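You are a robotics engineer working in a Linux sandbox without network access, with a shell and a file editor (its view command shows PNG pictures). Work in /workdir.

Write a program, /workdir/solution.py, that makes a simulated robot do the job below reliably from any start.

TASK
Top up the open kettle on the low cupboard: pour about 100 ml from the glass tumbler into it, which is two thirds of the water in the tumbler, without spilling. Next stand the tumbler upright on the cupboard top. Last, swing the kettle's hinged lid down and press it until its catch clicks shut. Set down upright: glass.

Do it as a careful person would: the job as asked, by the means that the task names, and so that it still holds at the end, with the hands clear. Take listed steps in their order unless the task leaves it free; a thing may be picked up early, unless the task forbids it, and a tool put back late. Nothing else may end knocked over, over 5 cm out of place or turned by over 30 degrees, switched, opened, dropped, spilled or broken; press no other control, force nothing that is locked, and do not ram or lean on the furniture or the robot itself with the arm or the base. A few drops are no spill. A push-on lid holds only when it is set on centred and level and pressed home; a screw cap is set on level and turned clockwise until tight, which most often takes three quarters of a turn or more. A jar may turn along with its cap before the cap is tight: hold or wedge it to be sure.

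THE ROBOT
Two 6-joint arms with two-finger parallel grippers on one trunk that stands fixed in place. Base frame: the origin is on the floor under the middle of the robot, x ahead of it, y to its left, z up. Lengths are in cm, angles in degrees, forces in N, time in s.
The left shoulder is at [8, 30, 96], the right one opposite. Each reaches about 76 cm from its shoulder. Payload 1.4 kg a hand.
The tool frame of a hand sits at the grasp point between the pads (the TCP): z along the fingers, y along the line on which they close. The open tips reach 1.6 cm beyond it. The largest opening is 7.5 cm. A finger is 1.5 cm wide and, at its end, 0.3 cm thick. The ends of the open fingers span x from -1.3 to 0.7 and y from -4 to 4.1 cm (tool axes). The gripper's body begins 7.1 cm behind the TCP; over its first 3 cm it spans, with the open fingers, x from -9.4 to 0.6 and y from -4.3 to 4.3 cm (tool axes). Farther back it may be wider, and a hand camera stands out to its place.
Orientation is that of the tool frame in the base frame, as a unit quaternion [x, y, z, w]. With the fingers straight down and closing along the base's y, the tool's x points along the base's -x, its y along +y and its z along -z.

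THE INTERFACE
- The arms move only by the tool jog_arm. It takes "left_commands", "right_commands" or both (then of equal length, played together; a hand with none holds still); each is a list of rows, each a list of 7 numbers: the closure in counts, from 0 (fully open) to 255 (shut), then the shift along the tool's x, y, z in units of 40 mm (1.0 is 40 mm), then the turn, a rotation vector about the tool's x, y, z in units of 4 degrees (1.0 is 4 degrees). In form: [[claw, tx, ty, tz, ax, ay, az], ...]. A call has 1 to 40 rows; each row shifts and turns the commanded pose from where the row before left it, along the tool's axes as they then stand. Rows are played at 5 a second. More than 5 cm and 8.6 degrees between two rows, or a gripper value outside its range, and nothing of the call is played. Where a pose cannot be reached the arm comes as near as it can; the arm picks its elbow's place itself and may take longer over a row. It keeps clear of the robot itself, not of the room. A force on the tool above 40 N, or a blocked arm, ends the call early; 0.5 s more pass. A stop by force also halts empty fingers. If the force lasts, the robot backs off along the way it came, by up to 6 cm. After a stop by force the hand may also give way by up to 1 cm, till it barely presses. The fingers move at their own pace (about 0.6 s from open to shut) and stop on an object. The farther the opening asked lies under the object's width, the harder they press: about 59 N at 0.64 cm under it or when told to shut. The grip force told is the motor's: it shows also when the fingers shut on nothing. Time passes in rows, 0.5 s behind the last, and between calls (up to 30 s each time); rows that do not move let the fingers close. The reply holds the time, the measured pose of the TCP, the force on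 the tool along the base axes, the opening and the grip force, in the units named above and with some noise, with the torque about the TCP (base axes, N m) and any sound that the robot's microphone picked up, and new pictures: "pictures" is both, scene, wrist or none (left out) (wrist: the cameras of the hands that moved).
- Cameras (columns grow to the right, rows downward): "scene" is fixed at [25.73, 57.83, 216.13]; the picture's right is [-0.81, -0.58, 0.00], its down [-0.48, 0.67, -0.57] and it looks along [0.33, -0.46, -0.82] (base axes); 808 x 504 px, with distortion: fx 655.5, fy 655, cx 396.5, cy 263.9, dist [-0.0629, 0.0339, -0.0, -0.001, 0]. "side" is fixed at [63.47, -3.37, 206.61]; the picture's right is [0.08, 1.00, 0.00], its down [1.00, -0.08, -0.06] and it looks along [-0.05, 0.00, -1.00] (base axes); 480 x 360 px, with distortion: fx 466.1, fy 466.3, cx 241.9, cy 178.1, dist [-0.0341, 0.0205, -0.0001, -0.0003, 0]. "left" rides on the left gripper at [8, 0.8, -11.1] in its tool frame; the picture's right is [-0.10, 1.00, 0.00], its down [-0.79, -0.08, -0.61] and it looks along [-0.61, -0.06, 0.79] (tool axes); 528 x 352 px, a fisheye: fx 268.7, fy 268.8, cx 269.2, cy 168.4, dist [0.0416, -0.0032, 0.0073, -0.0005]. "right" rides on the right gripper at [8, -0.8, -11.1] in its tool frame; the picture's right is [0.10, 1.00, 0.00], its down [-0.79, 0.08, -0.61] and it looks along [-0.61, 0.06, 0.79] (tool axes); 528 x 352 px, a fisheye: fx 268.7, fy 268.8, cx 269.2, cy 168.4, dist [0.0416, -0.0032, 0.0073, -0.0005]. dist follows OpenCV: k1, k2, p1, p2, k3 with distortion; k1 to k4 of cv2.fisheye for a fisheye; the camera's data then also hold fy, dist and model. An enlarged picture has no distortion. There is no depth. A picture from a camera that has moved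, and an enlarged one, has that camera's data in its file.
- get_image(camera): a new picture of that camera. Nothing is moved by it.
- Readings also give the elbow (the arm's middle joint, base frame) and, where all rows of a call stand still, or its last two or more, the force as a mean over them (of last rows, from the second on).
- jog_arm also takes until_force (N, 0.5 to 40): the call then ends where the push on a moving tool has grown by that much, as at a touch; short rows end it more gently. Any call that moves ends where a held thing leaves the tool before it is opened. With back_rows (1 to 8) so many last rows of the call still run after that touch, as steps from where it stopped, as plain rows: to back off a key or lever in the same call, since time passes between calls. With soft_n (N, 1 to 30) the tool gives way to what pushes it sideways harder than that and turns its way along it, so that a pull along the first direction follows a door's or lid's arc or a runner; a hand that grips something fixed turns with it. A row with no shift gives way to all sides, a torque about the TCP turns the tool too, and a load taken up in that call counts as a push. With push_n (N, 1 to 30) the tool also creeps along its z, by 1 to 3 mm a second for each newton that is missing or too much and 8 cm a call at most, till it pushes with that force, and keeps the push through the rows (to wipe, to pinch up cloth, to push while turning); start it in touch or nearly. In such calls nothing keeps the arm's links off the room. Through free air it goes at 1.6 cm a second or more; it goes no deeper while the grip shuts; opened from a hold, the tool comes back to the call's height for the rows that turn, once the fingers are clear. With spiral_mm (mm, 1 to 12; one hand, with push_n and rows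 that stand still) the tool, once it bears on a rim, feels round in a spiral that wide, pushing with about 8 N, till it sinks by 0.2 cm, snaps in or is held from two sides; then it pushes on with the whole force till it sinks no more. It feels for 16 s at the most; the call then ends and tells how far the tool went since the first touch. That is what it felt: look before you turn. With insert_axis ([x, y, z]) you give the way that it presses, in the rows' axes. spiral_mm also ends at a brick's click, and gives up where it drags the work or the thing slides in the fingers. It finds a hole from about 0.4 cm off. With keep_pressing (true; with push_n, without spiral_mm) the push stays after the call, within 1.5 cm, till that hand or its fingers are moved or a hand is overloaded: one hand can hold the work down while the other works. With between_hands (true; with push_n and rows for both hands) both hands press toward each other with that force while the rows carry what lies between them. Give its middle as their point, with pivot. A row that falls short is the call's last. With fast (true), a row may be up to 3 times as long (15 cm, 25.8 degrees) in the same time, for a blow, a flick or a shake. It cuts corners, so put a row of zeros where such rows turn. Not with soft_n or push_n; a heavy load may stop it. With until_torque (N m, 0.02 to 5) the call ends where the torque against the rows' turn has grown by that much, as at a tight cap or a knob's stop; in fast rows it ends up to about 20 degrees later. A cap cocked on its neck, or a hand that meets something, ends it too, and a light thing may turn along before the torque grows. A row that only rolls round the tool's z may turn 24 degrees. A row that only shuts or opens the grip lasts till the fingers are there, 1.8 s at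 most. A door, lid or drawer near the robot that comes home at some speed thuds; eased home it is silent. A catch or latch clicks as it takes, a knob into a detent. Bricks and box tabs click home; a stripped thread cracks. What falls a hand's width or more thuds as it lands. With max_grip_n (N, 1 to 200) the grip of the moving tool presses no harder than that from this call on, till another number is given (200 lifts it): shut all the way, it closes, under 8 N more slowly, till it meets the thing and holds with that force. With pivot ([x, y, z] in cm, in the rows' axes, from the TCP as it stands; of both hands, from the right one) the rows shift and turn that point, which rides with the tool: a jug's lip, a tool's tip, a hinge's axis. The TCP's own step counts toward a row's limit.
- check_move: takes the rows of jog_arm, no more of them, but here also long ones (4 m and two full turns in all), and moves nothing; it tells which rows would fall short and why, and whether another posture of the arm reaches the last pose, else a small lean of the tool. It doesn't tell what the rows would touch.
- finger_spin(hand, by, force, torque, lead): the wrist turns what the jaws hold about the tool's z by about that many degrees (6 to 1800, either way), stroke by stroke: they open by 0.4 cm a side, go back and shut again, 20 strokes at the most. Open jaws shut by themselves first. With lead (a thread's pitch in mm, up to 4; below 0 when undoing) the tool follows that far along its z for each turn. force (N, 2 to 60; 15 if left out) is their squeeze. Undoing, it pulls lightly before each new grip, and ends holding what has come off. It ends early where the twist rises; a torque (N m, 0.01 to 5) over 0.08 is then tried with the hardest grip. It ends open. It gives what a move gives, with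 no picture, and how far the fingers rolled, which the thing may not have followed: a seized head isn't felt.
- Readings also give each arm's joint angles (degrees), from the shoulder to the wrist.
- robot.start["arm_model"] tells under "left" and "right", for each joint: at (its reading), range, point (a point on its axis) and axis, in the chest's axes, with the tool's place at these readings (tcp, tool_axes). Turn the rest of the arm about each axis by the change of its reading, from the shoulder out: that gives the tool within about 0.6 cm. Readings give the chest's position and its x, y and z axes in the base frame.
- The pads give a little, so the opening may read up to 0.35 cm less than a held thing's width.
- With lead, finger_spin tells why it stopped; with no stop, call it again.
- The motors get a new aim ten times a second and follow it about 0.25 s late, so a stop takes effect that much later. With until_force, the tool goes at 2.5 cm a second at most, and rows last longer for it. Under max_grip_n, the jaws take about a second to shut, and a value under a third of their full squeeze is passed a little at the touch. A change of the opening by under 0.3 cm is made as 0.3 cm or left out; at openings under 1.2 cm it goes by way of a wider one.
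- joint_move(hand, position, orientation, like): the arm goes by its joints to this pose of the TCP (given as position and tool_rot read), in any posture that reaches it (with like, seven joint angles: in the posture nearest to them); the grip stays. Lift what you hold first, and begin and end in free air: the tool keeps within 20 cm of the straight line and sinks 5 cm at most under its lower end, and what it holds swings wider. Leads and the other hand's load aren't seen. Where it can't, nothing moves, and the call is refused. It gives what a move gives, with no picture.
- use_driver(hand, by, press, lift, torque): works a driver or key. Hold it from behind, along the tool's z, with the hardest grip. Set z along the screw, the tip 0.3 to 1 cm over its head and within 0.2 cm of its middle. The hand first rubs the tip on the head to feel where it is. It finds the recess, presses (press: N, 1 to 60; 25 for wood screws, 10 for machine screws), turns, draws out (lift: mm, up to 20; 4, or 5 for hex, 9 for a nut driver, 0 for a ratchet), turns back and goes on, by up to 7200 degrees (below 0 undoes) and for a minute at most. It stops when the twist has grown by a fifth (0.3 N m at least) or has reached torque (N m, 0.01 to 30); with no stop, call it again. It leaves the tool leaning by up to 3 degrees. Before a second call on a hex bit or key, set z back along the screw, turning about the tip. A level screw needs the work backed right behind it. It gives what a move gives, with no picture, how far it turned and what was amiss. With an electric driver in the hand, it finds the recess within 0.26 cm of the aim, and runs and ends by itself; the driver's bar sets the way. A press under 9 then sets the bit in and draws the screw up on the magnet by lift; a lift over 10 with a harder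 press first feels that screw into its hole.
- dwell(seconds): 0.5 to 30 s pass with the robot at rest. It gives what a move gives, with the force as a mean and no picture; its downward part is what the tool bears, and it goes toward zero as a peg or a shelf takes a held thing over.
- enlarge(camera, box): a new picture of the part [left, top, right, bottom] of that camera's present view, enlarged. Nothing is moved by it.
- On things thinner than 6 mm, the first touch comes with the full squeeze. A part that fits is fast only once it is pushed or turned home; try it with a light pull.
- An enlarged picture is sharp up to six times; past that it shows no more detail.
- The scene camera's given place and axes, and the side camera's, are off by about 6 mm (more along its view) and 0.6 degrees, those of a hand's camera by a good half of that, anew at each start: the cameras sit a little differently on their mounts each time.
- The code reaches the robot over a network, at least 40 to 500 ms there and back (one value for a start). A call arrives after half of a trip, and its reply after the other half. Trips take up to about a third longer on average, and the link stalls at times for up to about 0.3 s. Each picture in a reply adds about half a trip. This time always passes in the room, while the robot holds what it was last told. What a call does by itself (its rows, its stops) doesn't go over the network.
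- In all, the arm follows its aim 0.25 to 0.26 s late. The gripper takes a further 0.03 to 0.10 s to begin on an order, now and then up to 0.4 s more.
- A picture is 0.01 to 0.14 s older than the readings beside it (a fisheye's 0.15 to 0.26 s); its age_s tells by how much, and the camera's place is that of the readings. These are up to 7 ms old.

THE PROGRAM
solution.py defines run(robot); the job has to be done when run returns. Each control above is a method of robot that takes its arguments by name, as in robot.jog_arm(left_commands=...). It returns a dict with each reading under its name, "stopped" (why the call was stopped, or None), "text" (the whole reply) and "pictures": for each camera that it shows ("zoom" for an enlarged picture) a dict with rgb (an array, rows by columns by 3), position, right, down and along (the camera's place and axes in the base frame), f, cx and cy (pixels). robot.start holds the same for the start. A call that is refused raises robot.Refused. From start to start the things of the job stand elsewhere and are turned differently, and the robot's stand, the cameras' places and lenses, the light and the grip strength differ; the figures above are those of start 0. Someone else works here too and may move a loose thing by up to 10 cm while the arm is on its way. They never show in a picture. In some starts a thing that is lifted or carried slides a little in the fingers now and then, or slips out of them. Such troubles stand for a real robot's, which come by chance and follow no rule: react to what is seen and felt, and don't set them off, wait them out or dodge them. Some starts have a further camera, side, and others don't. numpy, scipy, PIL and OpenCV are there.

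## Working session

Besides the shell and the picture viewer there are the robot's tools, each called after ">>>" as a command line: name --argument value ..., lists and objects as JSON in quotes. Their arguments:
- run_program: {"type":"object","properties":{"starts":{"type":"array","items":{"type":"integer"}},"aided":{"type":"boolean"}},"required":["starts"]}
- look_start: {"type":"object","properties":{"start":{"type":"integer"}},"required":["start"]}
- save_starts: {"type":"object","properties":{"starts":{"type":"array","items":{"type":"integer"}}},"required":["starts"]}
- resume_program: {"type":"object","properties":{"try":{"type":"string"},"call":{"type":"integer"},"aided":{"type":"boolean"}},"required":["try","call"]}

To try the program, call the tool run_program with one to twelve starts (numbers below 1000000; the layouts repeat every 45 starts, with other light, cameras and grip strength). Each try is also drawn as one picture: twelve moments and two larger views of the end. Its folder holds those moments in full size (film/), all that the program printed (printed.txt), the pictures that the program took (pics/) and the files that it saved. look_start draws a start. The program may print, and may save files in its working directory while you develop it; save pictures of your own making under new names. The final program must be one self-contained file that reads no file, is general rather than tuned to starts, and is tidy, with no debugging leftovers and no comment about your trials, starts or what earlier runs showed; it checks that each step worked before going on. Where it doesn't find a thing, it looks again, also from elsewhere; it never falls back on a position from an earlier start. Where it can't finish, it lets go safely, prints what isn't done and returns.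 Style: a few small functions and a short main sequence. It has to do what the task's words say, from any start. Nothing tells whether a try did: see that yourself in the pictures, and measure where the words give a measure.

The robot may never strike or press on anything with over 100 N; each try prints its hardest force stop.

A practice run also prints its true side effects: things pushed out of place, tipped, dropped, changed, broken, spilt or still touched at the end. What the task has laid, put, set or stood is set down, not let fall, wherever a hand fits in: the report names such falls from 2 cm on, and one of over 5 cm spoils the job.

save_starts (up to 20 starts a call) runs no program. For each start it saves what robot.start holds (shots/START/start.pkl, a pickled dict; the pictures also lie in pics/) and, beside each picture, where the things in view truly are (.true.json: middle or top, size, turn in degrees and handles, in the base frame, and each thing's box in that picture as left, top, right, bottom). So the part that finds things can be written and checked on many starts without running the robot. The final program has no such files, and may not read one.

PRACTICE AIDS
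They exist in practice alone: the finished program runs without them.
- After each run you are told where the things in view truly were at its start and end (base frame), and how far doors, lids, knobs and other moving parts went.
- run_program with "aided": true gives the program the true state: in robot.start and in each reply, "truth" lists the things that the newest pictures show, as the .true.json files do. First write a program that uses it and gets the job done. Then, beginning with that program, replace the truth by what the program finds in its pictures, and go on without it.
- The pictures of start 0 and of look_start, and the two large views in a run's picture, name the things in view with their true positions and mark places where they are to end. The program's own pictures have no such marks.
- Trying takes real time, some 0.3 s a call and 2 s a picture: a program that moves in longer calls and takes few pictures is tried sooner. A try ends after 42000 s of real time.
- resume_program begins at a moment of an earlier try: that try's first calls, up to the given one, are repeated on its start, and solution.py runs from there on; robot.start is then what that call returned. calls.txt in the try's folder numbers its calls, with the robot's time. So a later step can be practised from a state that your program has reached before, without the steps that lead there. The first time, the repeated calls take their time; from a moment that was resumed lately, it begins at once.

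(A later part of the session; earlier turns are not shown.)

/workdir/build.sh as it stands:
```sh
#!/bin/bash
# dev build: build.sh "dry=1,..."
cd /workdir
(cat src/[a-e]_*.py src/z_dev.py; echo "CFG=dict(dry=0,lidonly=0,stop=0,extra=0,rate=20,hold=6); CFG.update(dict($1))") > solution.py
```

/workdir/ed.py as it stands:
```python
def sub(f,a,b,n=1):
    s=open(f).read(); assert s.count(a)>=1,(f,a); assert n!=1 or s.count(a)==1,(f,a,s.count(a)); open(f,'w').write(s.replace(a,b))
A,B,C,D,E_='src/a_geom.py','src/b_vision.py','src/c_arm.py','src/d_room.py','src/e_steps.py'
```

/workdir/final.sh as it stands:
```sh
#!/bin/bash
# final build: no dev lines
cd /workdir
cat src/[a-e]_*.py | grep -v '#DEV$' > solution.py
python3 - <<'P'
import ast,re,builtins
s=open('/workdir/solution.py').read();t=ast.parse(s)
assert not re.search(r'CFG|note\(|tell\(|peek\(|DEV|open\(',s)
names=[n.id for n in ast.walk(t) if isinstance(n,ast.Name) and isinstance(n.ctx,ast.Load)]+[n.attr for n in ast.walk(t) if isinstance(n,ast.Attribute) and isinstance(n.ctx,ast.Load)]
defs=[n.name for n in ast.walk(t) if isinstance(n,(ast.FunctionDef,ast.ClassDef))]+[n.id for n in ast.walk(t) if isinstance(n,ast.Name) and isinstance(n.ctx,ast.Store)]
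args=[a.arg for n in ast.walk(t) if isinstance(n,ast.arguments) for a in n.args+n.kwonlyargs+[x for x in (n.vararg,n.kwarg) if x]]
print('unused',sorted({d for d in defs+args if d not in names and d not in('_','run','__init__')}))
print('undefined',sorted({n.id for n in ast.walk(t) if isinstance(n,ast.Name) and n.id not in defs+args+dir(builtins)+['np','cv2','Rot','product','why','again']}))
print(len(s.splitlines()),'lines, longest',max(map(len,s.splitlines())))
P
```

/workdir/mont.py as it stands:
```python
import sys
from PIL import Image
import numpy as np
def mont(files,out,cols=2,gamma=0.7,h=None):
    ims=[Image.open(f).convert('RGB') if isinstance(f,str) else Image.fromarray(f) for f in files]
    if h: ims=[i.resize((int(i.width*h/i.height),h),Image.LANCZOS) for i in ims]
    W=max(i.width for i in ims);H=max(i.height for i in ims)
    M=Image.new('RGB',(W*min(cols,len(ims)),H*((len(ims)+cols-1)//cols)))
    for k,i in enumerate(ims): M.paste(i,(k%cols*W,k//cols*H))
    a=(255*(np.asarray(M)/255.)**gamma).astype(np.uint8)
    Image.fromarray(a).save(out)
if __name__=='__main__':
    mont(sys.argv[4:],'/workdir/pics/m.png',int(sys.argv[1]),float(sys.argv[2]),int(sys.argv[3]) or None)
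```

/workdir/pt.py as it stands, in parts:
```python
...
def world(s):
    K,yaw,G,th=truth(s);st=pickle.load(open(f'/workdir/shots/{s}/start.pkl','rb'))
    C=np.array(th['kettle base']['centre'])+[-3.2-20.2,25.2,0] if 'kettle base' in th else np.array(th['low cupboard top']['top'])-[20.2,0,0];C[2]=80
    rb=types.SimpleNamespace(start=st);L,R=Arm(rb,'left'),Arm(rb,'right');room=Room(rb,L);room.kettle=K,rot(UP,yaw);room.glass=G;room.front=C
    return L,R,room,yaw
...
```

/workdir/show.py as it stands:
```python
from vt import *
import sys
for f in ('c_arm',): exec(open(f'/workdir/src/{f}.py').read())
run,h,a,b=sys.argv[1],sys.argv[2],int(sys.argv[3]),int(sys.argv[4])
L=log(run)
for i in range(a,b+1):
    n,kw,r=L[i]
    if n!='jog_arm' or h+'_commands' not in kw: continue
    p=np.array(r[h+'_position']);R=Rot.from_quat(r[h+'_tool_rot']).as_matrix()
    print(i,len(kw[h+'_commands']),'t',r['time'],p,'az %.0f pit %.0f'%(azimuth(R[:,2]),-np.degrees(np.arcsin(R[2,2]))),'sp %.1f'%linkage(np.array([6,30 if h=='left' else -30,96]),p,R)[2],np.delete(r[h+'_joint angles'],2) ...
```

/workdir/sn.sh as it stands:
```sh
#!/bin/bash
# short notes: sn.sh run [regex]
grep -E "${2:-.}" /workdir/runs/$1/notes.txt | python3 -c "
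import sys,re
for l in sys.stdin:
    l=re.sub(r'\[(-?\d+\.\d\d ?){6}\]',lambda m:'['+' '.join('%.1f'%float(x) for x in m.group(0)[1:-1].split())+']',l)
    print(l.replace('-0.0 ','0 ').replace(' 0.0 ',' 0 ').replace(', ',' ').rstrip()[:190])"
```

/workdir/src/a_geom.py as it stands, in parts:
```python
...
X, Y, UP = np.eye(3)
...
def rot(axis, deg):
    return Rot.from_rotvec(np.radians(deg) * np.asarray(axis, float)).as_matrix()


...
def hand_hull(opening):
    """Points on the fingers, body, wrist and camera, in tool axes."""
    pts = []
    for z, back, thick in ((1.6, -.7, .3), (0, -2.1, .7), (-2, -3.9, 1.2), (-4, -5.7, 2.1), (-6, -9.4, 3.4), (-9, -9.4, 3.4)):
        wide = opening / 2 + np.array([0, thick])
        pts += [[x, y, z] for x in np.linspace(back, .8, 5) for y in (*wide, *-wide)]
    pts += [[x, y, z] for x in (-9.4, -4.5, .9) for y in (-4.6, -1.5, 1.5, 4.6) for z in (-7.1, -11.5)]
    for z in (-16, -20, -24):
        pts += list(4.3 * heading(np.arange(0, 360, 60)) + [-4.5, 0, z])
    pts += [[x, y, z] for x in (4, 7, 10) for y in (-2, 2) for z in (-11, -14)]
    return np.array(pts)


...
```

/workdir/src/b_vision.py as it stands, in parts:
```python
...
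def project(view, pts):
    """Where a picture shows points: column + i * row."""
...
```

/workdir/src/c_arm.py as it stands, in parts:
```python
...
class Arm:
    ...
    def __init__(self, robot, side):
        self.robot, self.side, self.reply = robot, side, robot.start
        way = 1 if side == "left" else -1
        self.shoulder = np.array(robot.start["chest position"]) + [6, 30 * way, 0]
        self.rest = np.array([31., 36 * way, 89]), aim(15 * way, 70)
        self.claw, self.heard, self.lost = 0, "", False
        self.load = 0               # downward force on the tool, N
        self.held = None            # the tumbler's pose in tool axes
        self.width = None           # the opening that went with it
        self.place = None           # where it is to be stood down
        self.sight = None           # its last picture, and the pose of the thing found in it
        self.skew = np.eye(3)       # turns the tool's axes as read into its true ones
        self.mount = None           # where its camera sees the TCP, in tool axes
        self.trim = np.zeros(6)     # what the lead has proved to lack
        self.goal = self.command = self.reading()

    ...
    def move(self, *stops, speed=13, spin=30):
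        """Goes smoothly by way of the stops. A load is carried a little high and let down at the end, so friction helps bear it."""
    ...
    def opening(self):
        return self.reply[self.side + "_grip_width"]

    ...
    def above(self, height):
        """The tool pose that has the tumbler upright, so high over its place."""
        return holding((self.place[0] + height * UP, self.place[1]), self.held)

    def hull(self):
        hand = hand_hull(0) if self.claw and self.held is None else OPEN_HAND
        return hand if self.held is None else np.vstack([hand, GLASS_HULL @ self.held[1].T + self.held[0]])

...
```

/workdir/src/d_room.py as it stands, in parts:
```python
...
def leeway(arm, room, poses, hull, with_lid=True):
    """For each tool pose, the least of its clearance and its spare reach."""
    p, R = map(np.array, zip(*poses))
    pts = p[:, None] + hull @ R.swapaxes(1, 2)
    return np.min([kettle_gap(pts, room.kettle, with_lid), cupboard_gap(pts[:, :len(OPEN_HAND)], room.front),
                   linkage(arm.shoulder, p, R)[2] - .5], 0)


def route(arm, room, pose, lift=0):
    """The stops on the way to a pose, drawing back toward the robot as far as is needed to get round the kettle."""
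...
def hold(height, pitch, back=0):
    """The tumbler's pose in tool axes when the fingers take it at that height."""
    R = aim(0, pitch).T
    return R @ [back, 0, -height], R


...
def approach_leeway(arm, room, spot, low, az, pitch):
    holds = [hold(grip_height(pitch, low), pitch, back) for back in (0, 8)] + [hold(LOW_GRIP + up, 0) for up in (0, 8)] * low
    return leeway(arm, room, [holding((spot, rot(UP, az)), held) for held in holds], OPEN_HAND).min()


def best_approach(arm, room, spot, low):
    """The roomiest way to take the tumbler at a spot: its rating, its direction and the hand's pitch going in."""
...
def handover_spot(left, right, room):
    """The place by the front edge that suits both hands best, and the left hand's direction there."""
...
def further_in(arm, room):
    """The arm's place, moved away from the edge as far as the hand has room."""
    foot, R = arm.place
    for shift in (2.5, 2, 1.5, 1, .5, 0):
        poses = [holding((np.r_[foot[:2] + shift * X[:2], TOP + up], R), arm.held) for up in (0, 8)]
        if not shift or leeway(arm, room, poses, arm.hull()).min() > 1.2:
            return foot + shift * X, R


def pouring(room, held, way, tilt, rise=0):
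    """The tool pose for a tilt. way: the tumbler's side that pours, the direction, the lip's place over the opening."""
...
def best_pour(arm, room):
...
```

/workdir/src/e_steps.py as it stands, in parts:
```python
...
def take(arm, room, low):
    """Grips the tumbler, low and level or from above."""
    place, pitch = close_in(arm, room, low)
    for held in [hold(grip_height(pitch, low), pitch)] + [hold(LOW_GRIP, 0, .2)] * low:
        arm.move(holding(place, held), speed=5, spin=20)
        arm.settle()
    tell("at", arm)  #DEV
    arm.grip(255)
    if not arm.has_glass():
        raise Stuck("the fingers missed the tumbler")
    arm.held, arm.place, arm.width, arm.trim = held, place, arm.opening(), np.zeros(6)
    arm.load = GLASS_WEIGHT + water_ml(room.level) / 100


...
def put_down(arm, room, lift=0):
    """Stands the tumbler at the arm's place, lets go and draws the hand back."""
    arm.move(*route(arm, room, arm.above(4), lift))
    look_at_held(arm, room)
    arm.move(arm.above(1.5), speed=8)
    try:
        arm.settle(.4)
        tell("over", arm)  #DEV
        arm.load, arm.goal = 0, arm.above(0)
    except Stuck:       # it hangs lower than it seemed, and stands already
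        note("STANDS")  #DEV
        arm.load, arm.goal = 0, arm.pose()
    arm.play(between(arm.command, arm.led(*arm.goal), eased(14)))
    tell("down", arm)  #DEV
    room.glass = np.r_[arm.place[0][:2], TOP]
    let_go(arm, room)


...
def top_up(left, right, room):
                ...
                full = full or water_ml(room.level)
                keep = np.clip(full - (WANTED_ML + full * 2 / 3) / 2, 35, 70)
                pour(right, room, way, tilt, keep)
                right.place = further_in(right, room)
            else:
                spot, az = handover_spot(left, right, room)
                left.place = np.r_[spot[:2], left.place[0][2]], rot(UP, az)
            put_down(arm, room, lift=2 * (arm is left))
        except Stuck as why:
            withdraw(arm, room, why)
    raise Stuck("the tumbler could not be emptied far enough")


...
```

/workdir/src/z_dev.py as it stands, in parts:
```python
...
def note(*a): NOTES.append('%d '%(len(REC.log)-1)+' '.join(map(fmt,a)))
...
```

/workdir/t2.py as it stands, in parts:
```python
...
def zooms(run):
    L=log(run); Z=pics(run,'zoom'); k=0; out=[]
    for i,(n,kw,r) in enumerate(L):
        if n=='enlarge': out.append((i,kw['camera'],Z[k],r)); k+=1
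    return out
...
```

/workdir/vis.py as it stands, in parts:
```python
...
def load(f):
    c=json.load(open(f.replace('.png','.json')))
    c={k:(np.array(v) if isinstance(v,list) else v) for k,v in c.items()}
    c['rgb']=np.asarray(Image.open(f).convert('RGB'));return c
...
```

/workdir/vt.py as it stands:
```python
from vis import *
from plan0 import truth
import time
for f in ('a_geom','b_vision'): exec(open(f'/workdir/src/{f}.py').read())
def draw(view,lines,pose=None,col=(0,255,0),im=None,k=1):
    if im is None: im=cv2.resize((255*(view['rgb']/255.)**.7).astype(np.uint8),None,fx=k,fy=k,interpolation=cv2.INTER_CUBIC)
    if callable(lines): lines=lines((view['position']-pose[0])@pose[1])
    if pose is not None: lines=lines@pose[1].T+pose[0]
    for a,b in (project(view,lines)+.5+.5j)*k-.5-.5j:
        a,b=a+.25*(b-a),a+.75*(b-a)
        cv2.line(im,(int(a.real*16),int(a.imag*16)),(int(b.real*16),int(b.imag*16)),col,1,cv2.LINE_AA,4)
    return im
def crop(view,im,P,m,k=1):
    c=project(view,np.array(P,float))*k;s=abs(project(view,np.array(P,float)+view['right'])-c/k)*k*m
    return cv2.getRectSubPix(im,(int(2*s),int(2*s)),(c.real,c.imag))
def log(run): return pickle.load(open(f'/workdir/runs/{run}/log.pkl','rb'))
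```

>>> run_program --starts '[1,7,10,24,12,13]'

```text
start 1: the program ran to its end; ended at 205 s after 93 calls; force stops 0; side effects: none; picture: runs/028_start1/film.png
truly, at the start (base frame, cm): brush glass middle [64.8, 12.8, 85.0], turned -137.0 degrees; kettle middle [62.7, -9.0, 89.8], turned 83.0 degrees; low cupboard top top [74.8, -10.0, 80.0], turned -90.0 degrees; kettle lid middle [62.9, -6.8, 105.6], turned to 81.9 degrees (shut 0.0, open 82.0); kettle base middle [78.0, -35.2, 81.1], turned -90.0 degrees; kettle switch middle [72.6, -7.8, 82.2], turned to -0.0 degrees (shut 0.0, open 14.0)
truly, at the end (base frame, cm): brush glass middle [59.5, 10.5, 85.0], turned -141.0 degrees; kettle middle [62.7, -9.0, 89.8], turned 83.0 degrees; low cupboard top top [74.8, -10.0, 80.0], turned -90.0 degrees; kettle lid middle [62.3, -11.8, 99.9], turned to -0.0 degrees (shut 0.0, open 82.0)
truly, parts that move: kettle lid turns from 0 (shut) to 82 (open) degrees: 81.9 at the start, -0 to 81.9 on the way, -0 at the end; kettle switch turns from 0 (shut) to 14 (open) degrees: -0 at the start, -0 to -0 on the way, 0 at the end; soap pump slides from 0 (shut) to 13 (open) mm: -0 at the start, -0 to -0 on the way, -0 at the end; left low cupboard door turns from 0 (shut) to 108 (open) degrees: 0 at the start, 0 to 0 on the way, 0 at the end
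Poured about 98 ml of 156 ml; the tumbler stands.
The lid has clicked shut.

start 7: the program ran to its end; ended at 220 s after 106 calls; force stops 0; side effects: none; picture: runs/028_start7/film.png
truly, at the start (base frame, cm): brush glass middle [67.8, 17.4, 85.0], turned 166.0 degrees; kettle middle [66.7, -6.3, 89.8], turned -94.0 degrees; low cupboard top top [79.8, -10.0, 80.0], turned -90.0 degrees; kettle lid middle [66.6, -8.5, 105.6], turned to 81.9 degrees (shut 0.0, open 82.0); kettle switch middle [56.9, -8.0, 82.2], turned to -0.0 degrees (shut 0.0, open 14.0); kettle base middle [83.0, -35.2, 81.1], turned -90.0 degrees
truly, at the end (base frame, cm): brush glass middle [63.1, 15.4, 85.0], turned 166.0 degrees; kettle middle [66.7, -6.3, 89.8], turned -94.0 degrees; low cupboard top top [79.8, -10.0, 80.0], turned -90.0 degrees; kettle lid middle [66.9, -3.5, 99.9], turned to -0.0 degrees (shut 0.0, open 82.0); kettle switch middle [56.9, -8.0, 82.2], turned to 0.0 degrees (shut 0.0, open 14.0)
truly, parts that move: kettle lid turns from 0 (shut) to 82 (open) degrees: 81.9 at the start, -0 to 81.9 on the way, -0 at the end; kettle switch turns from 0 (shut) to 14 (open) degrees: -0 at the start, -0 to -0 on the way, 0 at the end; soap pump slides from 0 (shut) to 13 (open) mm: -0 at the start, -0 to -0 on the way, -0 at the end; left low cupboard door turns from 0 (shut) to 108 (open) degrees: 0 at the start, 0 to 0 on the way, 0 at the end
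Poured about 108 ml of 161 ml; the tumbler stands.
The lid has clicked shut.

start 10: the program ran to its end; ended at 267 s after 128 calls; force stops 0; side effects: none; picture: runs/028_start10/film.png
truly, at the start (base frame, cm): brush glass middle [65.7, 20.1, 85.0], turned 172.0 degrees; kettle middle [62.0, -1.9, 89.8], turned 90.0 degrees; kettle lid middle [61.9, 0.3, 105.6], turned to 81.9 degrees (shut 0.0, open 82.0); kettle base middle [73.0, -25.2, 81.1], turned -90.0 degrees; kettle switch middle [71.7, 0.5, 82.2], turned to -0.0 degrees (shut 0.0, open 14.0); egg middle [79.0, 10.4, 82.8], turned -165.0 degrees; egg bowl middle [78.5, 8.0, 83.4], turned 0.0 degrees
truly, at the end (base frame, cm): brush glass middle [55.1, 15.7, 85.0], turned 166.0 degrees; kettle middle [62.0, -1.9, 89.8], turned 90.0 degrees; kettle lid middle [61.9, -4.7, 99.9], turned to -0.0 degrees (shut 0.0, open 82.0); kettle base middle [73.0, -25.2, 81.1], turned -90.0 degrees
truly, parts that move: kettle lid turns from 0 (shut) to 82 (open) degrees: 81.9 at the start, -0 to 81.9 on the way, -0 at the end; kettle switch turns from 0 (shut) to 14 (open) degrees: -0 at the start, -0 to -0 on the way, 0 at the end; soap pump slides from 0 (shut) to 13 (open) mm: -0 at the start, -0 to -0 on the way, -0 at the end; left low cupboard door turns from 0 (shut) to 108 (open) degrees: 0 at the start, 0 to 0 on the way, -0 at the end
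Drawing back, as the left arm fell short (stopped in row 12 (left hand): the held thing left the tool)
Poured about 100 ml of 156 ml; the tumbler stands.
The lid has clicked shut.

start 24: the program ran to its end; ended at 219 s after 98 calls; force stops 0; side effects: none; picture: runs/028_start24/film.png
truly, at the start (base frame, cm): brush glass middle [74.1, 18.0, 85.0], turned -30.0 degrees; kettle middle [67.5, 0.2, 89.8], turned 85.0 degrees; low cupboard top top [79.8, 0.0, 80.0], turned -90.0 degrees; kettle lid middle [67.6, 2.4, 105.6], turned to 81.9 degrees (shut 0.0, open 82.0); kettle base middle [83.0, -25.2, 81.1], turned -90.0 degrees
truly, at the end (base frame, cm): brush glass middle [63.3, 15.3, 85.0], turned -24.0 degrees; kettle middle [67.5, 0.2, 89.8], turned 85.0 degrees; low cupboard top top [79.8, 0.0, 80.0], turned -90.0 degrees; kettle lid middle [67.2, -2.6, 99.9], turned to -0.0 degrees (shut 0.0, open 82.0)
truly, parts that move: kettle lid turns from 0 (shut) to 82 (open) degrees: 81.9 at the start, -0 to 81.9 on the way, -0 at the end; kettle switch turns from 0 (shut) to 14 (open) degrees: -0 at the start, -0 to -0 on the way, 0 at the end; soap pump slides from 0 (shut) to 13 (open) mm: -0 at the start, -0 to -0 on the way, -0 at the end; left low cupboard door turns from 0 (shut) to 108 (open) degrees: 0 at the start, 0 to 0 on the way, 0 at the end
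Poured about 93 ml of 155 ml; the tumbler stands.
The lid has clicked shut.

start 12: the program ran to its end; ended at 168 s after 75 calls; force stops 1, the hardest at 40 N; side effects: none; picture: runs/028_start12/film.png
truly, at the start (base frame, cm): brush glass middle [55.6, 8.3, 85.0], turned 54.0 degrees; kettle middle [62.0, -11.9, 89.8], turned 90.0 degrees; kettle lid middle [61.9, -9.7, 105.6], turned to 81.9 degrees (shut 0.0, open 82.0); kettle base middle [73.0, -35.2, 81.1], turned -90.0 degrees; kettle switch middle [71.7, -9.5, 82.2], turned to -0.0 degrees (shut 0.0, open 14.0)
truly, at the end (base frame, cm): brush glass middle [55.2, 8.0, 85.0], turned 39.0 degrees; kettle middle [62.0, -11.9, 89.8], turned 90.0 degrees; kettle lid middle [61.9, -14.7, 99.9], turned to -0.0 degrees (shut 0.0, open 82.0); kettle base middle [73.0, -35.2, 81.1], turned -90.0 degrees
truly, parts that move: kettle lid turns from 0 (shut) to 82 (open) degrees: 81.9 at the start, -0 to 81.9 on the way, -0 at the end; kettle switch turns from 0 (shut) to 14 (open) degrees: -0 at the start, -0 to -0 on the way, 0 at the end; soap pump slides from 0 (shut) to 13 (open) mm: -0 at the start, -0 to -0 on the way, -0 at the end; left low cupboard door turns from 0 (shut) to 108 (open) degrees: 0 at the start, 0 to 0 on the way, -0 at the end
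Poured about 105 ml of 156 ml; the tumbler stands.
The lid has clicked shut.

start 13: the program ran to its end; ended at 232 s after 108 calls; force stops 0; side effects: none; picture: runs/028_start13/film.png
truly, at the start (base frame, cm): brush glass middle [68.2, 12.2, 85.0], turned -32.0 degrees; kettle middle [67.0, -11.9, 89.8], turned 90.0 degrees; low cupboard top top [74.8, -10.0, 80.0], turned -90.0 degrees; kettle lid middle [66.9, -9.7, 105.6], turned to 81.9 degrees (shut 0.0, open 82.0); kettle base middle [78.0, -35.2, 81.1], turned -90.0 degrees; kettle switch middle [76.7, -9.5, 82.2], turned to -0.0 degrees (shut 0.0, open 14.0)
truly, at the end (base frame, cm): brush glass middle [60.0, 6.4, 85.0], turned -38.0 degrees; kettle middle [67.0, -11.9, 89.8], turned 90.0 degrees; low cupboard top top [74.8, -10.0, 80.0], turned -90.0 degrees; kettle lid middle [67.0, -14.7, 99.9], turned to -0.0 degrees (shut 0.0, open 82.0)
truly, parts that move: kettle lid turns from 0 (shut) to 82 (open) degrees: 81.9 at the start, -0 to 81.9 on the way, -0 at the end; kettle switch turns from 0 (shut) to 14 (open) degrees: -0 at the start, -0 to -0 on the way, 0 at the end; soap pump slides from 0 (shut) to 13 (open) mm: -0 at the start, -0 to -0 on the way, -0 at the end; left low cupboard door turns from 0 (shut) to 108 (open) degrees: 0 at the start, 0 to 0 on the way, 0 at the end
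Poured about 99 ml of 156 ml; the tumbler stands.
The lid has clicked shut.
```

```bash
cd /workdir && ./sn.sh 028_start12 | grep -v level | cut -c1-190 | sed -n '5,60p'; python3 - <<'P'
from vt import *
L=log('028_start12')
for i,(n,k,r) in enumerate(L):
    if r.get('stopped'): print(i,n,r['stopped'],r['right_contact_force'],r['right_ft_torque'])
P
```

```text
11 rating 2.42 2.44
14 look right 0.45 [0.43 3.20 2.30] [1.73 0.68]
15 still 0.62 0.62 [-0.00 -0.00 0.00]
15 appr 14.55 30 2.60
18 look right 0.36 [0.21 -0.33 -0.61] [-3.90 -0.78]
19 still 0.61 0.62 [-0.01 -0.01 0.00]
19 appr 14.55 30 2.60
22 look right 0.34 [-0.05 -0.01 -0.05] [0.60 -0.24]
22 appr 14.55 30 2.60
28 at r t 46.90 miss [-0.1 0 -0.1 0 -0.1 -0.1] trim [-0.1 0.1 -0.1 -0.1 -0.5 -0.1] p [55.33 8.91 85.22] true None None
30 near r t 57.60 miss [0 0 -0.1 -0.1 -0.3 -0.1] trim [0.0 0 0.0 0 0.0 0.0] est [49.93 -23.50 109.42] 0.28 true None None w 6.48
31 held 0.60 -0.24 [0.20 -0.04 -1.12] [-0.00 -0.65 -0.25]
32 search kettle scene 0.48 [61.74 -14.27 80.00]
32 way 60 120 [-1.00 0.00 5.50]
33 by r t 63.90 miss [0.0 0.3 -0.4 -0.2 0.6 0.3] trim [0.0 0 0.0 0 0.0 0.0] est [65.87 -21.79 110.76] 0.62 true None None w 6.48
34 held 0.55 0.00 [-0.03 0.00 0.02] [-0.00 -0.02 0.02]
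36 rdy r t 74.20 miss [-0.1 0.1 -0.1 0 0.2 0.6] trim [-0.1 0.4 0.2 0.3 -0.6 1.1] est [65.60 -20.78 110.13] 36.10 true None None w 6.45
37 look right 0.32 [0.71 0.55 0.04] [-5.29 1.67]
38 held 0.56 -0.37 [0.03 -0.13 -0.02] [0.01 -1.81 -1.19]
39 rdy r t 78.90 miss [-0.1 0 0.1 -0.5 0 -0.0] trim [-0.1 0.4 0.2 0.3 -0.6 1.1] est [65.59 -19.95 107.47] 35.52 true None None w 6.45
40 look right 0.33 [-0.05 -0.29 0.34] [0.17 0.97]
41 held 0.56 0.00 [-0.03 0.06 0.09] [-0.00 1.17 0.79]
43 still 0.30 0.30 [0.04 -0.04 0.00]
43 go36.0 r t 84.10 miss [-0.1 -0.1 -0.2 -0.2 0.3 0.4] trim [-0.1 0.4 0.2 0.3 -0.6 1.1] est [65.55 -20.01 108.21] 35.96 true None None w 6.45
43 end lee [1.82] 5.60
45 up r t 94.20 miss [0.1 -0.4 -0.2 -0.5 0.4 -1.2] trim [-0.1 0.4 0.2 0.3 -0.6 1.1] est [65.83 -20.50 110.44] 0.58 true None None w 6.43
46 held 0.56 -0.24 [-0.03 -0.04 -0.10] [-0.01 -1.41 -0.34]
48 held 0.55 0.00 [0.03 0.04 0.04] [0.02 0.64 -0.26]
51 STANDS
52 down r t 115.40 miss [0.5 0.4 3.3 3.3 -3.7 -0.9] trim [0.0 0 0.0 0 0.0 0.0] est [54.83 9.18 87.18] 7.53 true None None w 6.43
53 open r t 117.00 miss [0.3 0.3 2.5 2.0 -2.2 -0.4] trim [0.0 0 0.0 0 0.0 0.0] p [55.89 9.34 86.54] true None None
57 search kettle scene 0.52 [61.77 -14.29 80.00]
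58 search tumbler scene 0.65 [55.00 8.61 80.00]
58 room [55.00 8.61 80.00] 2.88 50.96
58 poured 104.61 of 155.56 aim 101.85
59 search kettle scene 0.52 [61.78 -14.27 80.00]
63 look right 0.69 [0.49 -0.36 -0.21] [3.91 -0.27]
63 push right [1.00 15.16 30.00]
66 lid0 r t 140.40 miss [0 -0.1 -0.2 0.2 0.1 -0.1] trim [0.3 0 0.3 0 -0.4 0.1] lid None F [-7.60 -4.30 -3.00]
67 lid1 r t 146.80 miss [-0.6 -0.1 -0.9 0.1 0.9 0.2] trim [0.3 0 0.3 0 -0.4 0.1] lid None F [4.20 1.70 2.60]
68 press10 r t 152.90 miss [-0.7 0.3 -0.8 0 1.7 0.4] trim [0.3 0 0.3 0 -0.4 0.1] lid None F [-0.90 0.20 0.60]
69 press14 r t 159.10 miss [-0.3 0.4 -0.4 0.4 0.5 0.5] trim [0.3 0 0.3 0 -0.4 0.1] lid None F [-4.00 -2.10 -0.90] heard=click
73 lid? 0.55 0.40
50 jog_arm stopped in row 14 (right hand): the force on the tool passed its limit at 40 N (the readings are from after the stop); the commanded pose is now the measured one [-2.6, -1.8, -0.1] [0.07, -0.17, -0.06]
```

```bash
cd /workdir && python3 show.py 028_start12 right 23 55 | cut -c1-150; python3 - <<'P'
from t5 import *
from mont import mont
L=log('028_start12')
for i in (47,49,50,51): print(i,L[i][0],L[i][2]['right_contact_force'],L[i][2]['right_ft_torque'],L[i][2].get('heard'),L[i][2]['right_elbow'])
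print(np.round(np.array(L[50][1]['right_commands'])[:,1:].sum(0)*4,2))
print(L[50][2]['text'][-600:])
Z={z[0]:z for z in zooms('028_start12')}
ims=[load(Z[i][2])['rgb'] for i in (22,31,48)]
import glob
print(sorted(glob.glob('runs/028_start12/film/*')))
mont(ims,'pics/m.png',3,.7,380)
P
head -12 runs/028_start12/notes.txt | cut -c1-150
```

```text
23 2 t 38.7 [51.75  8.05 87.25] az 15 pit 28 sp 10.6 [ 46  43  90 -11 117  16] Fz -0.2 w 7.5 0.0  
24 9 t 41.0 [55.69  9.18 87.55] az 15 pit 28 sp 7.3 [ 44  50  76  -5 116  15] Fz 0.8 w 7.5 0.1  
25 2 t 42.0 [55.58  9.1  87.38] az 15 pit 28 sp 7.3 [ 44  50  76  -5 115  15] Fz 0.3 w 7.5 0.1  
26 2 t 43.0 [55.4   8.99 87.12] az 15 pit 29 sp 7.3 [ 44  50  76  -4 115  15] Fz 0.0 w 7.5 0.0  
27 12 t 46.0 [55.48  8.77 84.97] az 15 pit -1 sp 4.4 [ 46  61  95 -66 122   0] Fz 2.5 w 7.5 0.0  
28 2 t 46.9 [55.33  8.91 85.22] az 15 pit -1 sp 4.2 [ 46  61  95 -67 122  -1] Fz 1.2 w 7.5 0.0  
29 5 t 48.7 [55.28  8.95 85.31] az 15 pit -2 sp 4.1 [ 46  61  95 -68 122  -1] Fz 2.4 w 6.5 53.4  
30 39 t 57.6 [ 49.79 -23.65 107.92] az 50 pit -1 sp 3.8 [-11   3 126 -41  29   1] Fz -3.0 w 6.48 51.7  
33 20 t 63.9 [ 66.34 -20.95 109.46] az 60 pit -1 sp 2.9 [ -6  42  67 -20  24   0] Fz -4.2 w 6.48 52.1  
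35 24 t 70.0 [ 66.46 -21.2  108.5 ] az 53 pit 17 sp 3.5 [ -2  38  57  24  39 -56] Fz -4.6 w 6.45 49.7  
36 18 t 74.2 [ 66.49 -20.73 108.76] az 54 pit 17 sp 3.6 [ -2  38  57  22  38 -56] Fz -4.0 w 6.45 50.4  
39 15 t 78.9 [ 66.51 -19.75 106.03] az 52 pit 16 sp 5.7 [  0  36  68  12  41 -56] Fz -3.4 w 6.45 50.3  
42 18 t 84.1 [ 66.4  -19.97 106.82] az 52 pit 16 sp 5.6 [  0  35  68  13  40 -58] Fz -3.0 w 6.45 50.4  
44 25 t 90.4 [ 66.24 -19.74 106.69] az 57 pit 10 sp 4.5 [ -2  38  68   3  32 -39] Fz -2.1 w 6.43 49.9  
45 16 t 94.2 [ 66.21 -19.67 109.09] az 61 pit -0 sp 2.9 [ -4  42  68 -20  24  -4] Fz -3.9 w 6.43 50.4  
47 40 t 103.6 [57.01 10.04 91.05] az 16 pit -4 sp 5.3 [ 46  56  91 -62 120  -3] Fz 2.0 w 6.43 50.3  
49 14 t 107.7 [56.64 10.12 91.13] az 15 pit -6 sp 4.7 [ 46  57  91 -65 122  -7] Fz 12.8 w 6.43 50.1  
50 14 t 111.0 [56.24  9.56 89.11] az 14 pit -3 sp 5.2 [ 47  57  92 -62 123  -8] Fz -0.1 w 6.43 49.7  stopped in row 14 (right hand): the force on the 
52 14 t 115.4 [55.73  9.3  85.74] az 14 pit 2 sp 5.8 [ 47  59  92 -59 122  -7] Fz 1.3 w 6.43 49.7  
53 5 t 117.0 [55.89  9.34 86.54] az 14 pit -0 sp 5.4 [ 47  59  92 -61 123  -7] Fz 0.6 w 7.5 0.1  
54 10 t 119.6 [48.57  7.55 88.06] az 15 pit -1 sp 3.1 [ 52  49 112 -73 128  -7] Fz -2.4 w 7.5 0.0  
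55 23 t 124.8 [ 31.08 -36.03  88.04] az -16 pit 65 sp 12.1 [-13 -12 139  28  91   1] Fz -2.1 w 7.5 0.1  
47 jog_arm [-1.7, -0.5, 2.0] [-0.24, 0.6, -0.08] None [22.69, -12.9, 110.8]
49 jog_arm [-12.9, -8.0, 12.8] [-1.28, 2.89, 0.38] None [22.59, -12.51, 110.39]
50 jog_arm [-2.6, -1.8, -0.1] [0.07, -0.17, -0.06] None [22.59, -12.3, 110.2]
51 dwell [-2.2, -2.9, 0.9] [0.01, -0.04, -0.04] None [22.59, -12.3, 110.2]
[ 3.4  -0.94 -0.45  0.16  2.62  0.8 ]
22]
right_contact_force: [-2.6, -1.8, -0.1]
right_ft_torque: [0.07, -0.17, -0.06]
right_grip_width: 6.43
right_gripper_force: 49.7
right_joint angles: [46.9, 57.4, 0.0, 91.6, -62.2, 123.1, -8.1]
right_elbow: [22.59, -12.3, 110.2]
right joints allow a turn about the tool's z of: [120.0, -110.0]
chest position: [0.01, 0.01, 95.99]
chest axes: [[1.0, 0.0, -0.0001], [0.0, 1.0, 0.0], [0.0001, 0.0, 1.0]]
stops so far: 1, the hardest at 40 N
stopped in row 14 (right hand): the force on the tool passed its limit at 40 N (the readings are from after the stop); the commanded pose is now the measured one
['runs/028_start12/film/00_0s.png', 'runs/028_start12/film/01_13s.png', 'runs/028_start12/film/02_27s.png', 'runs/028_start12/film/03_39s.png', 'runs/028_start12/film/04_58s.png', 'runs/028_start12/film/05_70s.png', 'runs/028_start12/film/06_90s.png', 'runs/028_start12/film/07_111s.png', 'runs/028_start12/film/08_125s.png', 'runs/028_start12/film/09_139s.png', 'runs/028_start12/film/10_159s.png', 'runs/028_start12/film/11_168s.png']
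3 front scene 0.47 [49.23 -12.74 80.00] [0.14 0.28 0.29 0.47 0.47]
7 search kettle scene 0.53 [61.12 -17.17 80.00]
11 search tumbler scene 0.61 [54.74 6.04 80.00]
11 level 6.42 6.36
11 room [54.74 6.04 80.00] 6.36 151.95
11 rating 2.42 2.44
14 look right 0.45 [0.43 3.20 2.30] [1.73 0.68]
15 still 0.62 0.62 [-0.00 -0.00 0.00]
15 level 6.36 6.39
15 appr 14.55 30 2.60
18 look right 0.36 [0.21 -0.33 -0.61] [-3.90 -0.78]
19 still 0.61 0.62 [-0.01 -0.01 0.00]
```

View /workdir/pics/m.png

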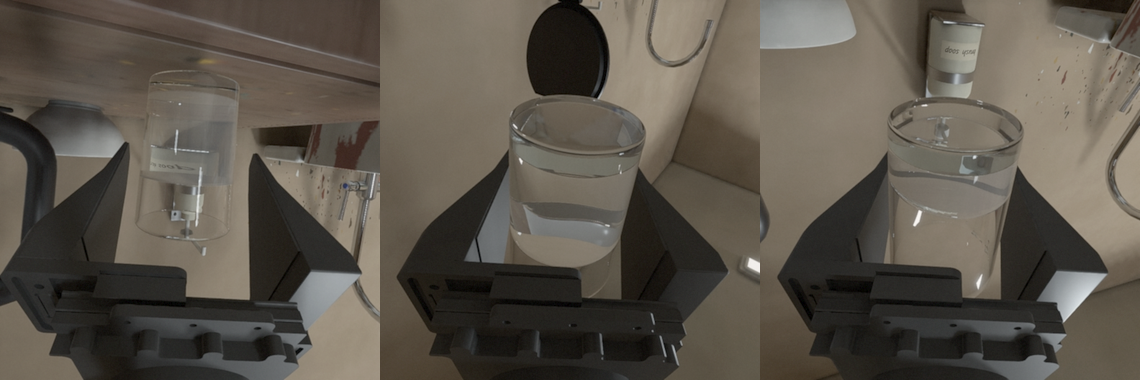

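```bash
cd /workdir
python3 - <<'P'
from t5 import *
from mont import mont
from PIL import Image
L=log('028_start12');v=dict(L[0][2]['pictures']['scene'])
ims=[]
for f,i in (('07_111s',50),('03_39s',23)):
    im=np.array(Image.open(f'runs/028_start12/film/{f}.png').convert('RGB'));print(im.shape)
    r=L[i][2];p=np.array(r['right_position']);R=Rot.from_quat(r['right_tool_rot']).as_matrix()
    c=project(v,p+R@[4,0,-7]);k=5
    cr=cv2.resize(cv2.getRectSubPix(im,(110,110),(c.real,c.imag)),None,fx=k,fy=k,interpolation=cv2.INTER_CUBIC)
    ims.append(cr)
mont(ims,'pics/m.png',2,.55,500)
P
```

```text
(400, 640, 3)
(400, 640, 3)
```

View /workdir/pics/m.png

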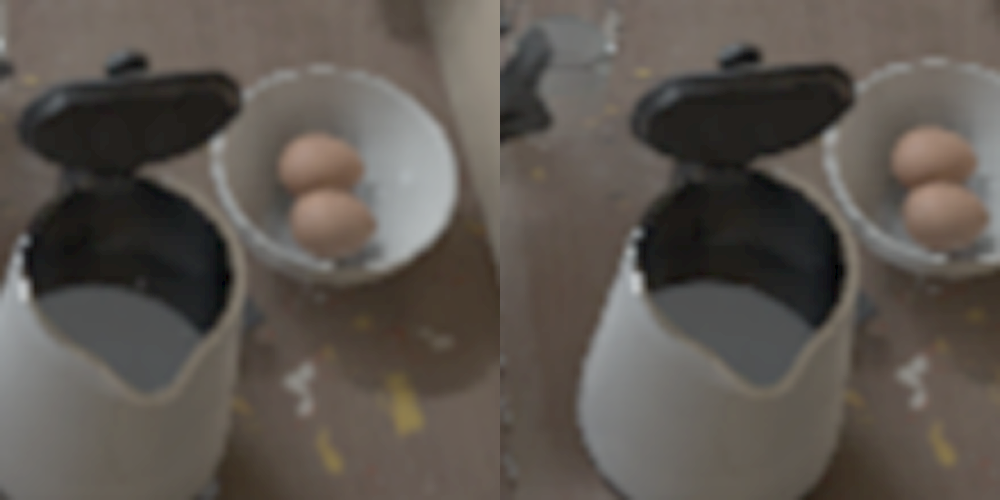

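```bash
cd /workdir && python3 - <<'P'
from t5 import *
from mont import mont
from PIL import Image
L=log('028_start12');v=dict(L[0][2]['pictures']['scene'])
ims=[]
for f,i in (('07_111s',50),('03_39s',23)):
    im=np.array(Image.open(f'runs/028_start12/film/{f}.png').convert('RGB'))
    r=L[i][2];p=np.array(r['right_position']);R=Rot.from_quat(r['right_tool_rot']).as_matrix()
    c=project(v,p+R@[4,0,-7])*640/808;k=5
    cr=cv2.resize(cv2.getRectSubPix(im,(110,110),(c.real,c.imag)),None,fx=k,fy=k,interpolation=cv2.INTER_CUBIC)
    ims.append(cr)
mont(ims,'pics/m.png',2,.55,420)
# contact line from force/torque
r=L[49][2];p=np.array(r['right_position']);R=Rot.from_quat(r['right_tool_rot']).as_matrix()
F=np.array(r['right_contact_force'])-[0,0,-2.7];T=np.array(r['right_ft_torque'])*100
r0=np.cross(F,T)/(F@F);d=F/np.linalg.norm(F)
for s in(-4,0,4): print('tool',np.round((r0+s*d)@R,1),'base',np.round(p+r0+s*d,1))
P
```

```text
tool [12.   0.9 -9.3] base [48.9  8.4 78.2]
tool [  9.   -0.1 -11.6] base [46.5  6.9 81. ]
tool [  5.9  -1.  -14. ] base [44.1  5.5 83.9]
```

View /workdir/pics/m.png

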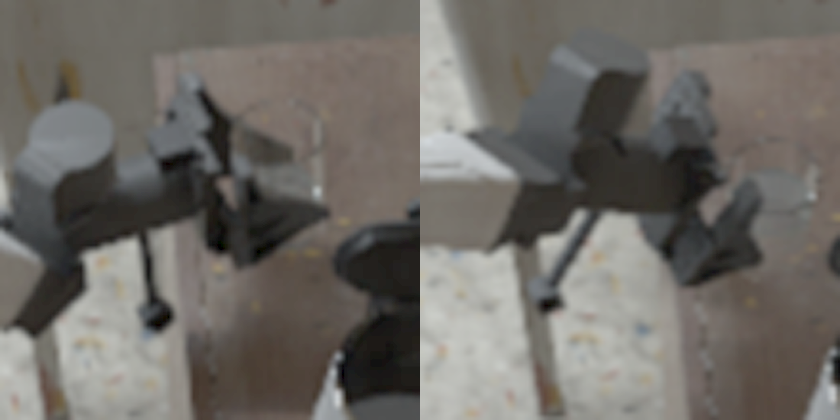

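```bash
cd /workdir && cat pt.py | head -60
```

```text
from vt import *
for f in ("c_arm","d_room"): exec(open(f'/workdir/src/{f}.py').read())
import sys,types
from multiprocessing import Pool
def world(s):
    K,yaw,G,th=truth(s);st=pickle.load(open(f'/workdir/shots/{s}/start.pkl','rb'))
    C=np.array(th['kettle base']['centre'])+[-3.2-20.2,25.2,0] if 'kettle base' in th else np.array(th['low cupboard top']['top'])-[20.2,0,0];C[2]=80
    rb=types.SimpleNamespace(start=st);L,R=Arm(rb,'left'),Arm(rb,'right');room=Room(rb,L);room.kettle=K,rot(UP,yaw);room.glass=G;room.front=C
    return L,R,room,yaw
def one(s):
    L,R,room,yaw=world(s);t=time.time()
    a=best_approach(L,room,room.glass,False);d=best_approach(R,room,room.glass,True)
    S,az=handover_spot(L,R,room);b=best_approach(R,room,S,True)
    R.held=hold(3.5,0);w=best_pour(R,room);lw=leeway(R,room,[pouring(room,R.held,w,t) for t in (0,20,35,52,76)],R.hull())
    arm,pw=best_push((R,L),room)
    l2=[leeway(arm,room,[on_lid(room.kettle,pw,82,6)],hand_hull(0))[0],leeway(arm,room,[on_lid(room.kettle,pw,a,1.5) for a in (80,55,25,0)],hand_hull(0)[20:],False).min()]
    return f"{s} y{yaw:.0f} L{a[0]:.1f} d{d[0]:.0f} Sy{S[1]:.0f} R{b[0]:.1f},{b[1]:.0f},{b[2]} pour{w} {lw.round(1)} lid {arm.side[0]}{pw[0]},{pw[1]:.0f},{pw[2]} {l2[0]:.1f} {l2[1]:.1f} t{time.time()-t:.0f}"
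if __name__=='__main__': print('\n'.join(Pool(2).map(one,list(map(int,sys.argv[1:])) or range(35))))
```

```bash
cd /workdir && cat > pt2.py <<'P'
from pt import *
def two(s):
    L,R,room,yaw=world(s)
    a=best_approach(L,room,room.glass,False);d=best_approach(R,room,room.glass,True)
    S,az=handover_spot(L,R,room);b=best_approach(R,room,S,True)
    la=approach_leeway(L,room,room.glass,False,*a[1:]);lb=approach_leeway(R,room,S,True,*b[1:])
    direct=d[0]>min(b[0]-.8,1.6)
    if direct: S,b=room.glass,d;lb=approach_leeway(R,room,S,True,*b[1:])
    R.held=hold(3.5,0,.2);R.place=S,rot(UP,b[1]);f=further_in(R,room)[0]
    w=best_pour(R,room);lw=leeway(R,room,[pouring(room,R.held,w,t) for t in (20,35,52,76)],R.hull()).min()
    return f"{s}:{'D' if direct else ''} L{la:.1f} in{S[0]-room.front[0]:.1f}>{f[0]-room.front[0]:.1f} R{lb:.1f},{b[1]:.0f},{b[2]} p{lw:.1f},{w[2][2]}"
if __name__=='__main__':
    o=Pool(2).map(two,range(35))
    for i in range(0,35,3): print(' | '.join(o[i:i+3]))
P
cat > /tmp/e.py <<'P'
import sys; sys.path.insert(0,'/workdir')
from ed import *
sub(A,"for x in (4, 7, 10) for y in (-2, 2) for z in (-11, -14)]","for x, ahead in ((4, -11), (7, -10), (9.7, -9.7)) for y in (-2, 2) for z in (ahead, -14)]")
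sub(D,'''    for shift in (2.5, 2, 1.5, 1, .5, 0):
''','''    for shift in np.linspace(max(room.front[0] + 5.5 - foot[0], 0), 0, 6):
''')
sub(C,'''        self.place = None           # where it is to be stood down
''','''        self.place = None           # where it is to be stood down
        self.place_skew = None      # the skew that holds there
''')
sub(E_,'''    arm.held, arm.place, arm.width, arm.trim = held, place, arm.opening(), np.zeros(6)
''','''    arm.held, arm.width, arm.place, arm.place_skew, arm.trim = held, arm.opening(), place, arm.skew, np.zeros(6)
''')
sub(E_,'''    arm.move(*route(arm, room, arm.above(4), lift))
''','''    arm.skew = arm.place_skew
    arm.move(*route(arm, room, arm.above(4), lift))
''')
sub(E_,'''    except Stuck:       # it hangs lower than it seemed, and stands already
        note("STANDS")  #DEV
''','''    except Stuck as why:
        print("Lowering the tumbler no further, as", why)
''')
P
python3 /tmp/e.py && ./final.sh && python3 pt2.py
```

```text
unused []
undefined []
856 lines, longest 144
0: L1.9 in4.5>5.5 R2.6,13,30 p1.9,3.5 | 1: L2.2 in4.5>5.5 R2.6,14,30 p2.0,4.5 | 2: L3.4 in3.5>4.7 R2.6,25,30 p1.8,4.5
3: L4.0 in4.5>5.5 R2.6,13,30 p1.9,3.5 | 4:D L4.0 in3.8>5.5 R2.6,20,30 p2.0,4.5 | 5: L2.2 in4.5>5.5 R2.6,14,30 p1.9,4.5
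6: L4.0 in4.5>5.5 R2.6,13,30 p1.3,4.5 | 7: L3.2 in3.5>5.1 R2.6,22,13 p1.8,3.5 | 8: L3.6 in3.5>5.1 R2.6,23,24 p1.8,4.5
9: L1.9 in4.5>5.5 R2.6,12,30 p1.9,3.5 | 10: L1.9 in4.5>5.5 R2.6,13,30 p1.9,4.5 | 11: L1.9 in4.5>5.5 R2.6,13,30 p1.9,3.5
12: L4.0 in4.5>5.5 R2.6,13,30 p1.9,3.5 | 13: L1.9 in4.5>5.5 R2.6,13,30 p1.9,3.5 | 14: L4.0 in3.5>5.1 R2.5,23,13 p2.0,5.5
15: L1.9 in3.5>5.1 R2.6,23,24 p1.9,3.5 | 16: L1.9 in4.5>5.5 R2.6,14,18 p1.8,3.5 | 17: L1.9 in4.5>5.5 R2.6,13,30 p1.9,3.5
18:D L4.0 in4.8>5.5 R2.5,10,30 p1.9,3.5 | 19: L1.9 in4.5>5.5 R2.6,12,30 p1.4,4.5 | 20: L1.9 in4.5>5.5 R2.6,13,30 p2.1,4.5
21: L1.9 in4.5>5.5 R2.6,13,30 p1.9,3.5 | 22: L1.9 in3.5>4.7 R2.6,25,30 p1.8,4.5 | 23: L2.8 in4.5>5.5 R2.6,13,30 p1.9,3.5
24: L1.2 in3.5>3.9 R1.3,34,13 p2.0,4.5 | 25: L1.9 in4.5>5.5 R2.6,14,30 p1.9,4.5 | 26: L4.0 in4.5>5.5 R2.5,11,24 p1.8,3.5
27: L4.0 in4.5>5.5 R2.6,13,30 p1.9,4.5 | 28: L1.9 in3.5>5.1 R2.6,23,24 p2.0,4.5 | 29:D L4.0 in3.9>5.5 R2.7,9,24 p2.0,4.5
30: L1.9 in4.5>5.5 R2.5,14,30 p1.9,3.5 | 31: L1.9 in4.5>5.5 R2.4,15,24 p1.8,3.5 | 32: L1.9 in4.5>5.5 R2.6,12,24 p1.9,4.5
33: L4.0 in4.5>5.5 R2.6,13,30 p1.9,4.5 | 34: L4.0 in4.5>5.5 R2.6,13,30 p1.9,3.5
```

```bash
cd /workdir && ./build.sh "stop=0,dry=0,lidonly=0,peek=0,truth=0" && python3 -c "import solution"; cat > sum.sh <<'P'
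#!/bin/bash
# one line per start: sum.sh 029
for d in /workdir/runs/$1_*; do echo -n "${d##*start}: "; awk '{ if($2=="still") {if(!s||$3<s)s=$3} else if($2=="held") {if(!h||$3<h)h=$3; if($4>f)f=$4} else if($2=="appr") {if(!a||$5<a)a=$5} else if($2=="look") {if(!l||$4<l)l=$4} else if ($2 ~ /^press/) p=$2; else if($2=="end") e=$4" "$5; else if($2=="unsettled"||$2=="AGAIN") x=x" ["$0"]"} END{print "still",s,"held",h,"felt",f,"look",l,"appr",a,"end",e,p,x}' $d/notes.txt | cut -c1-260; done
P
chmod +x sum.sh
```

```text
(no output)
```

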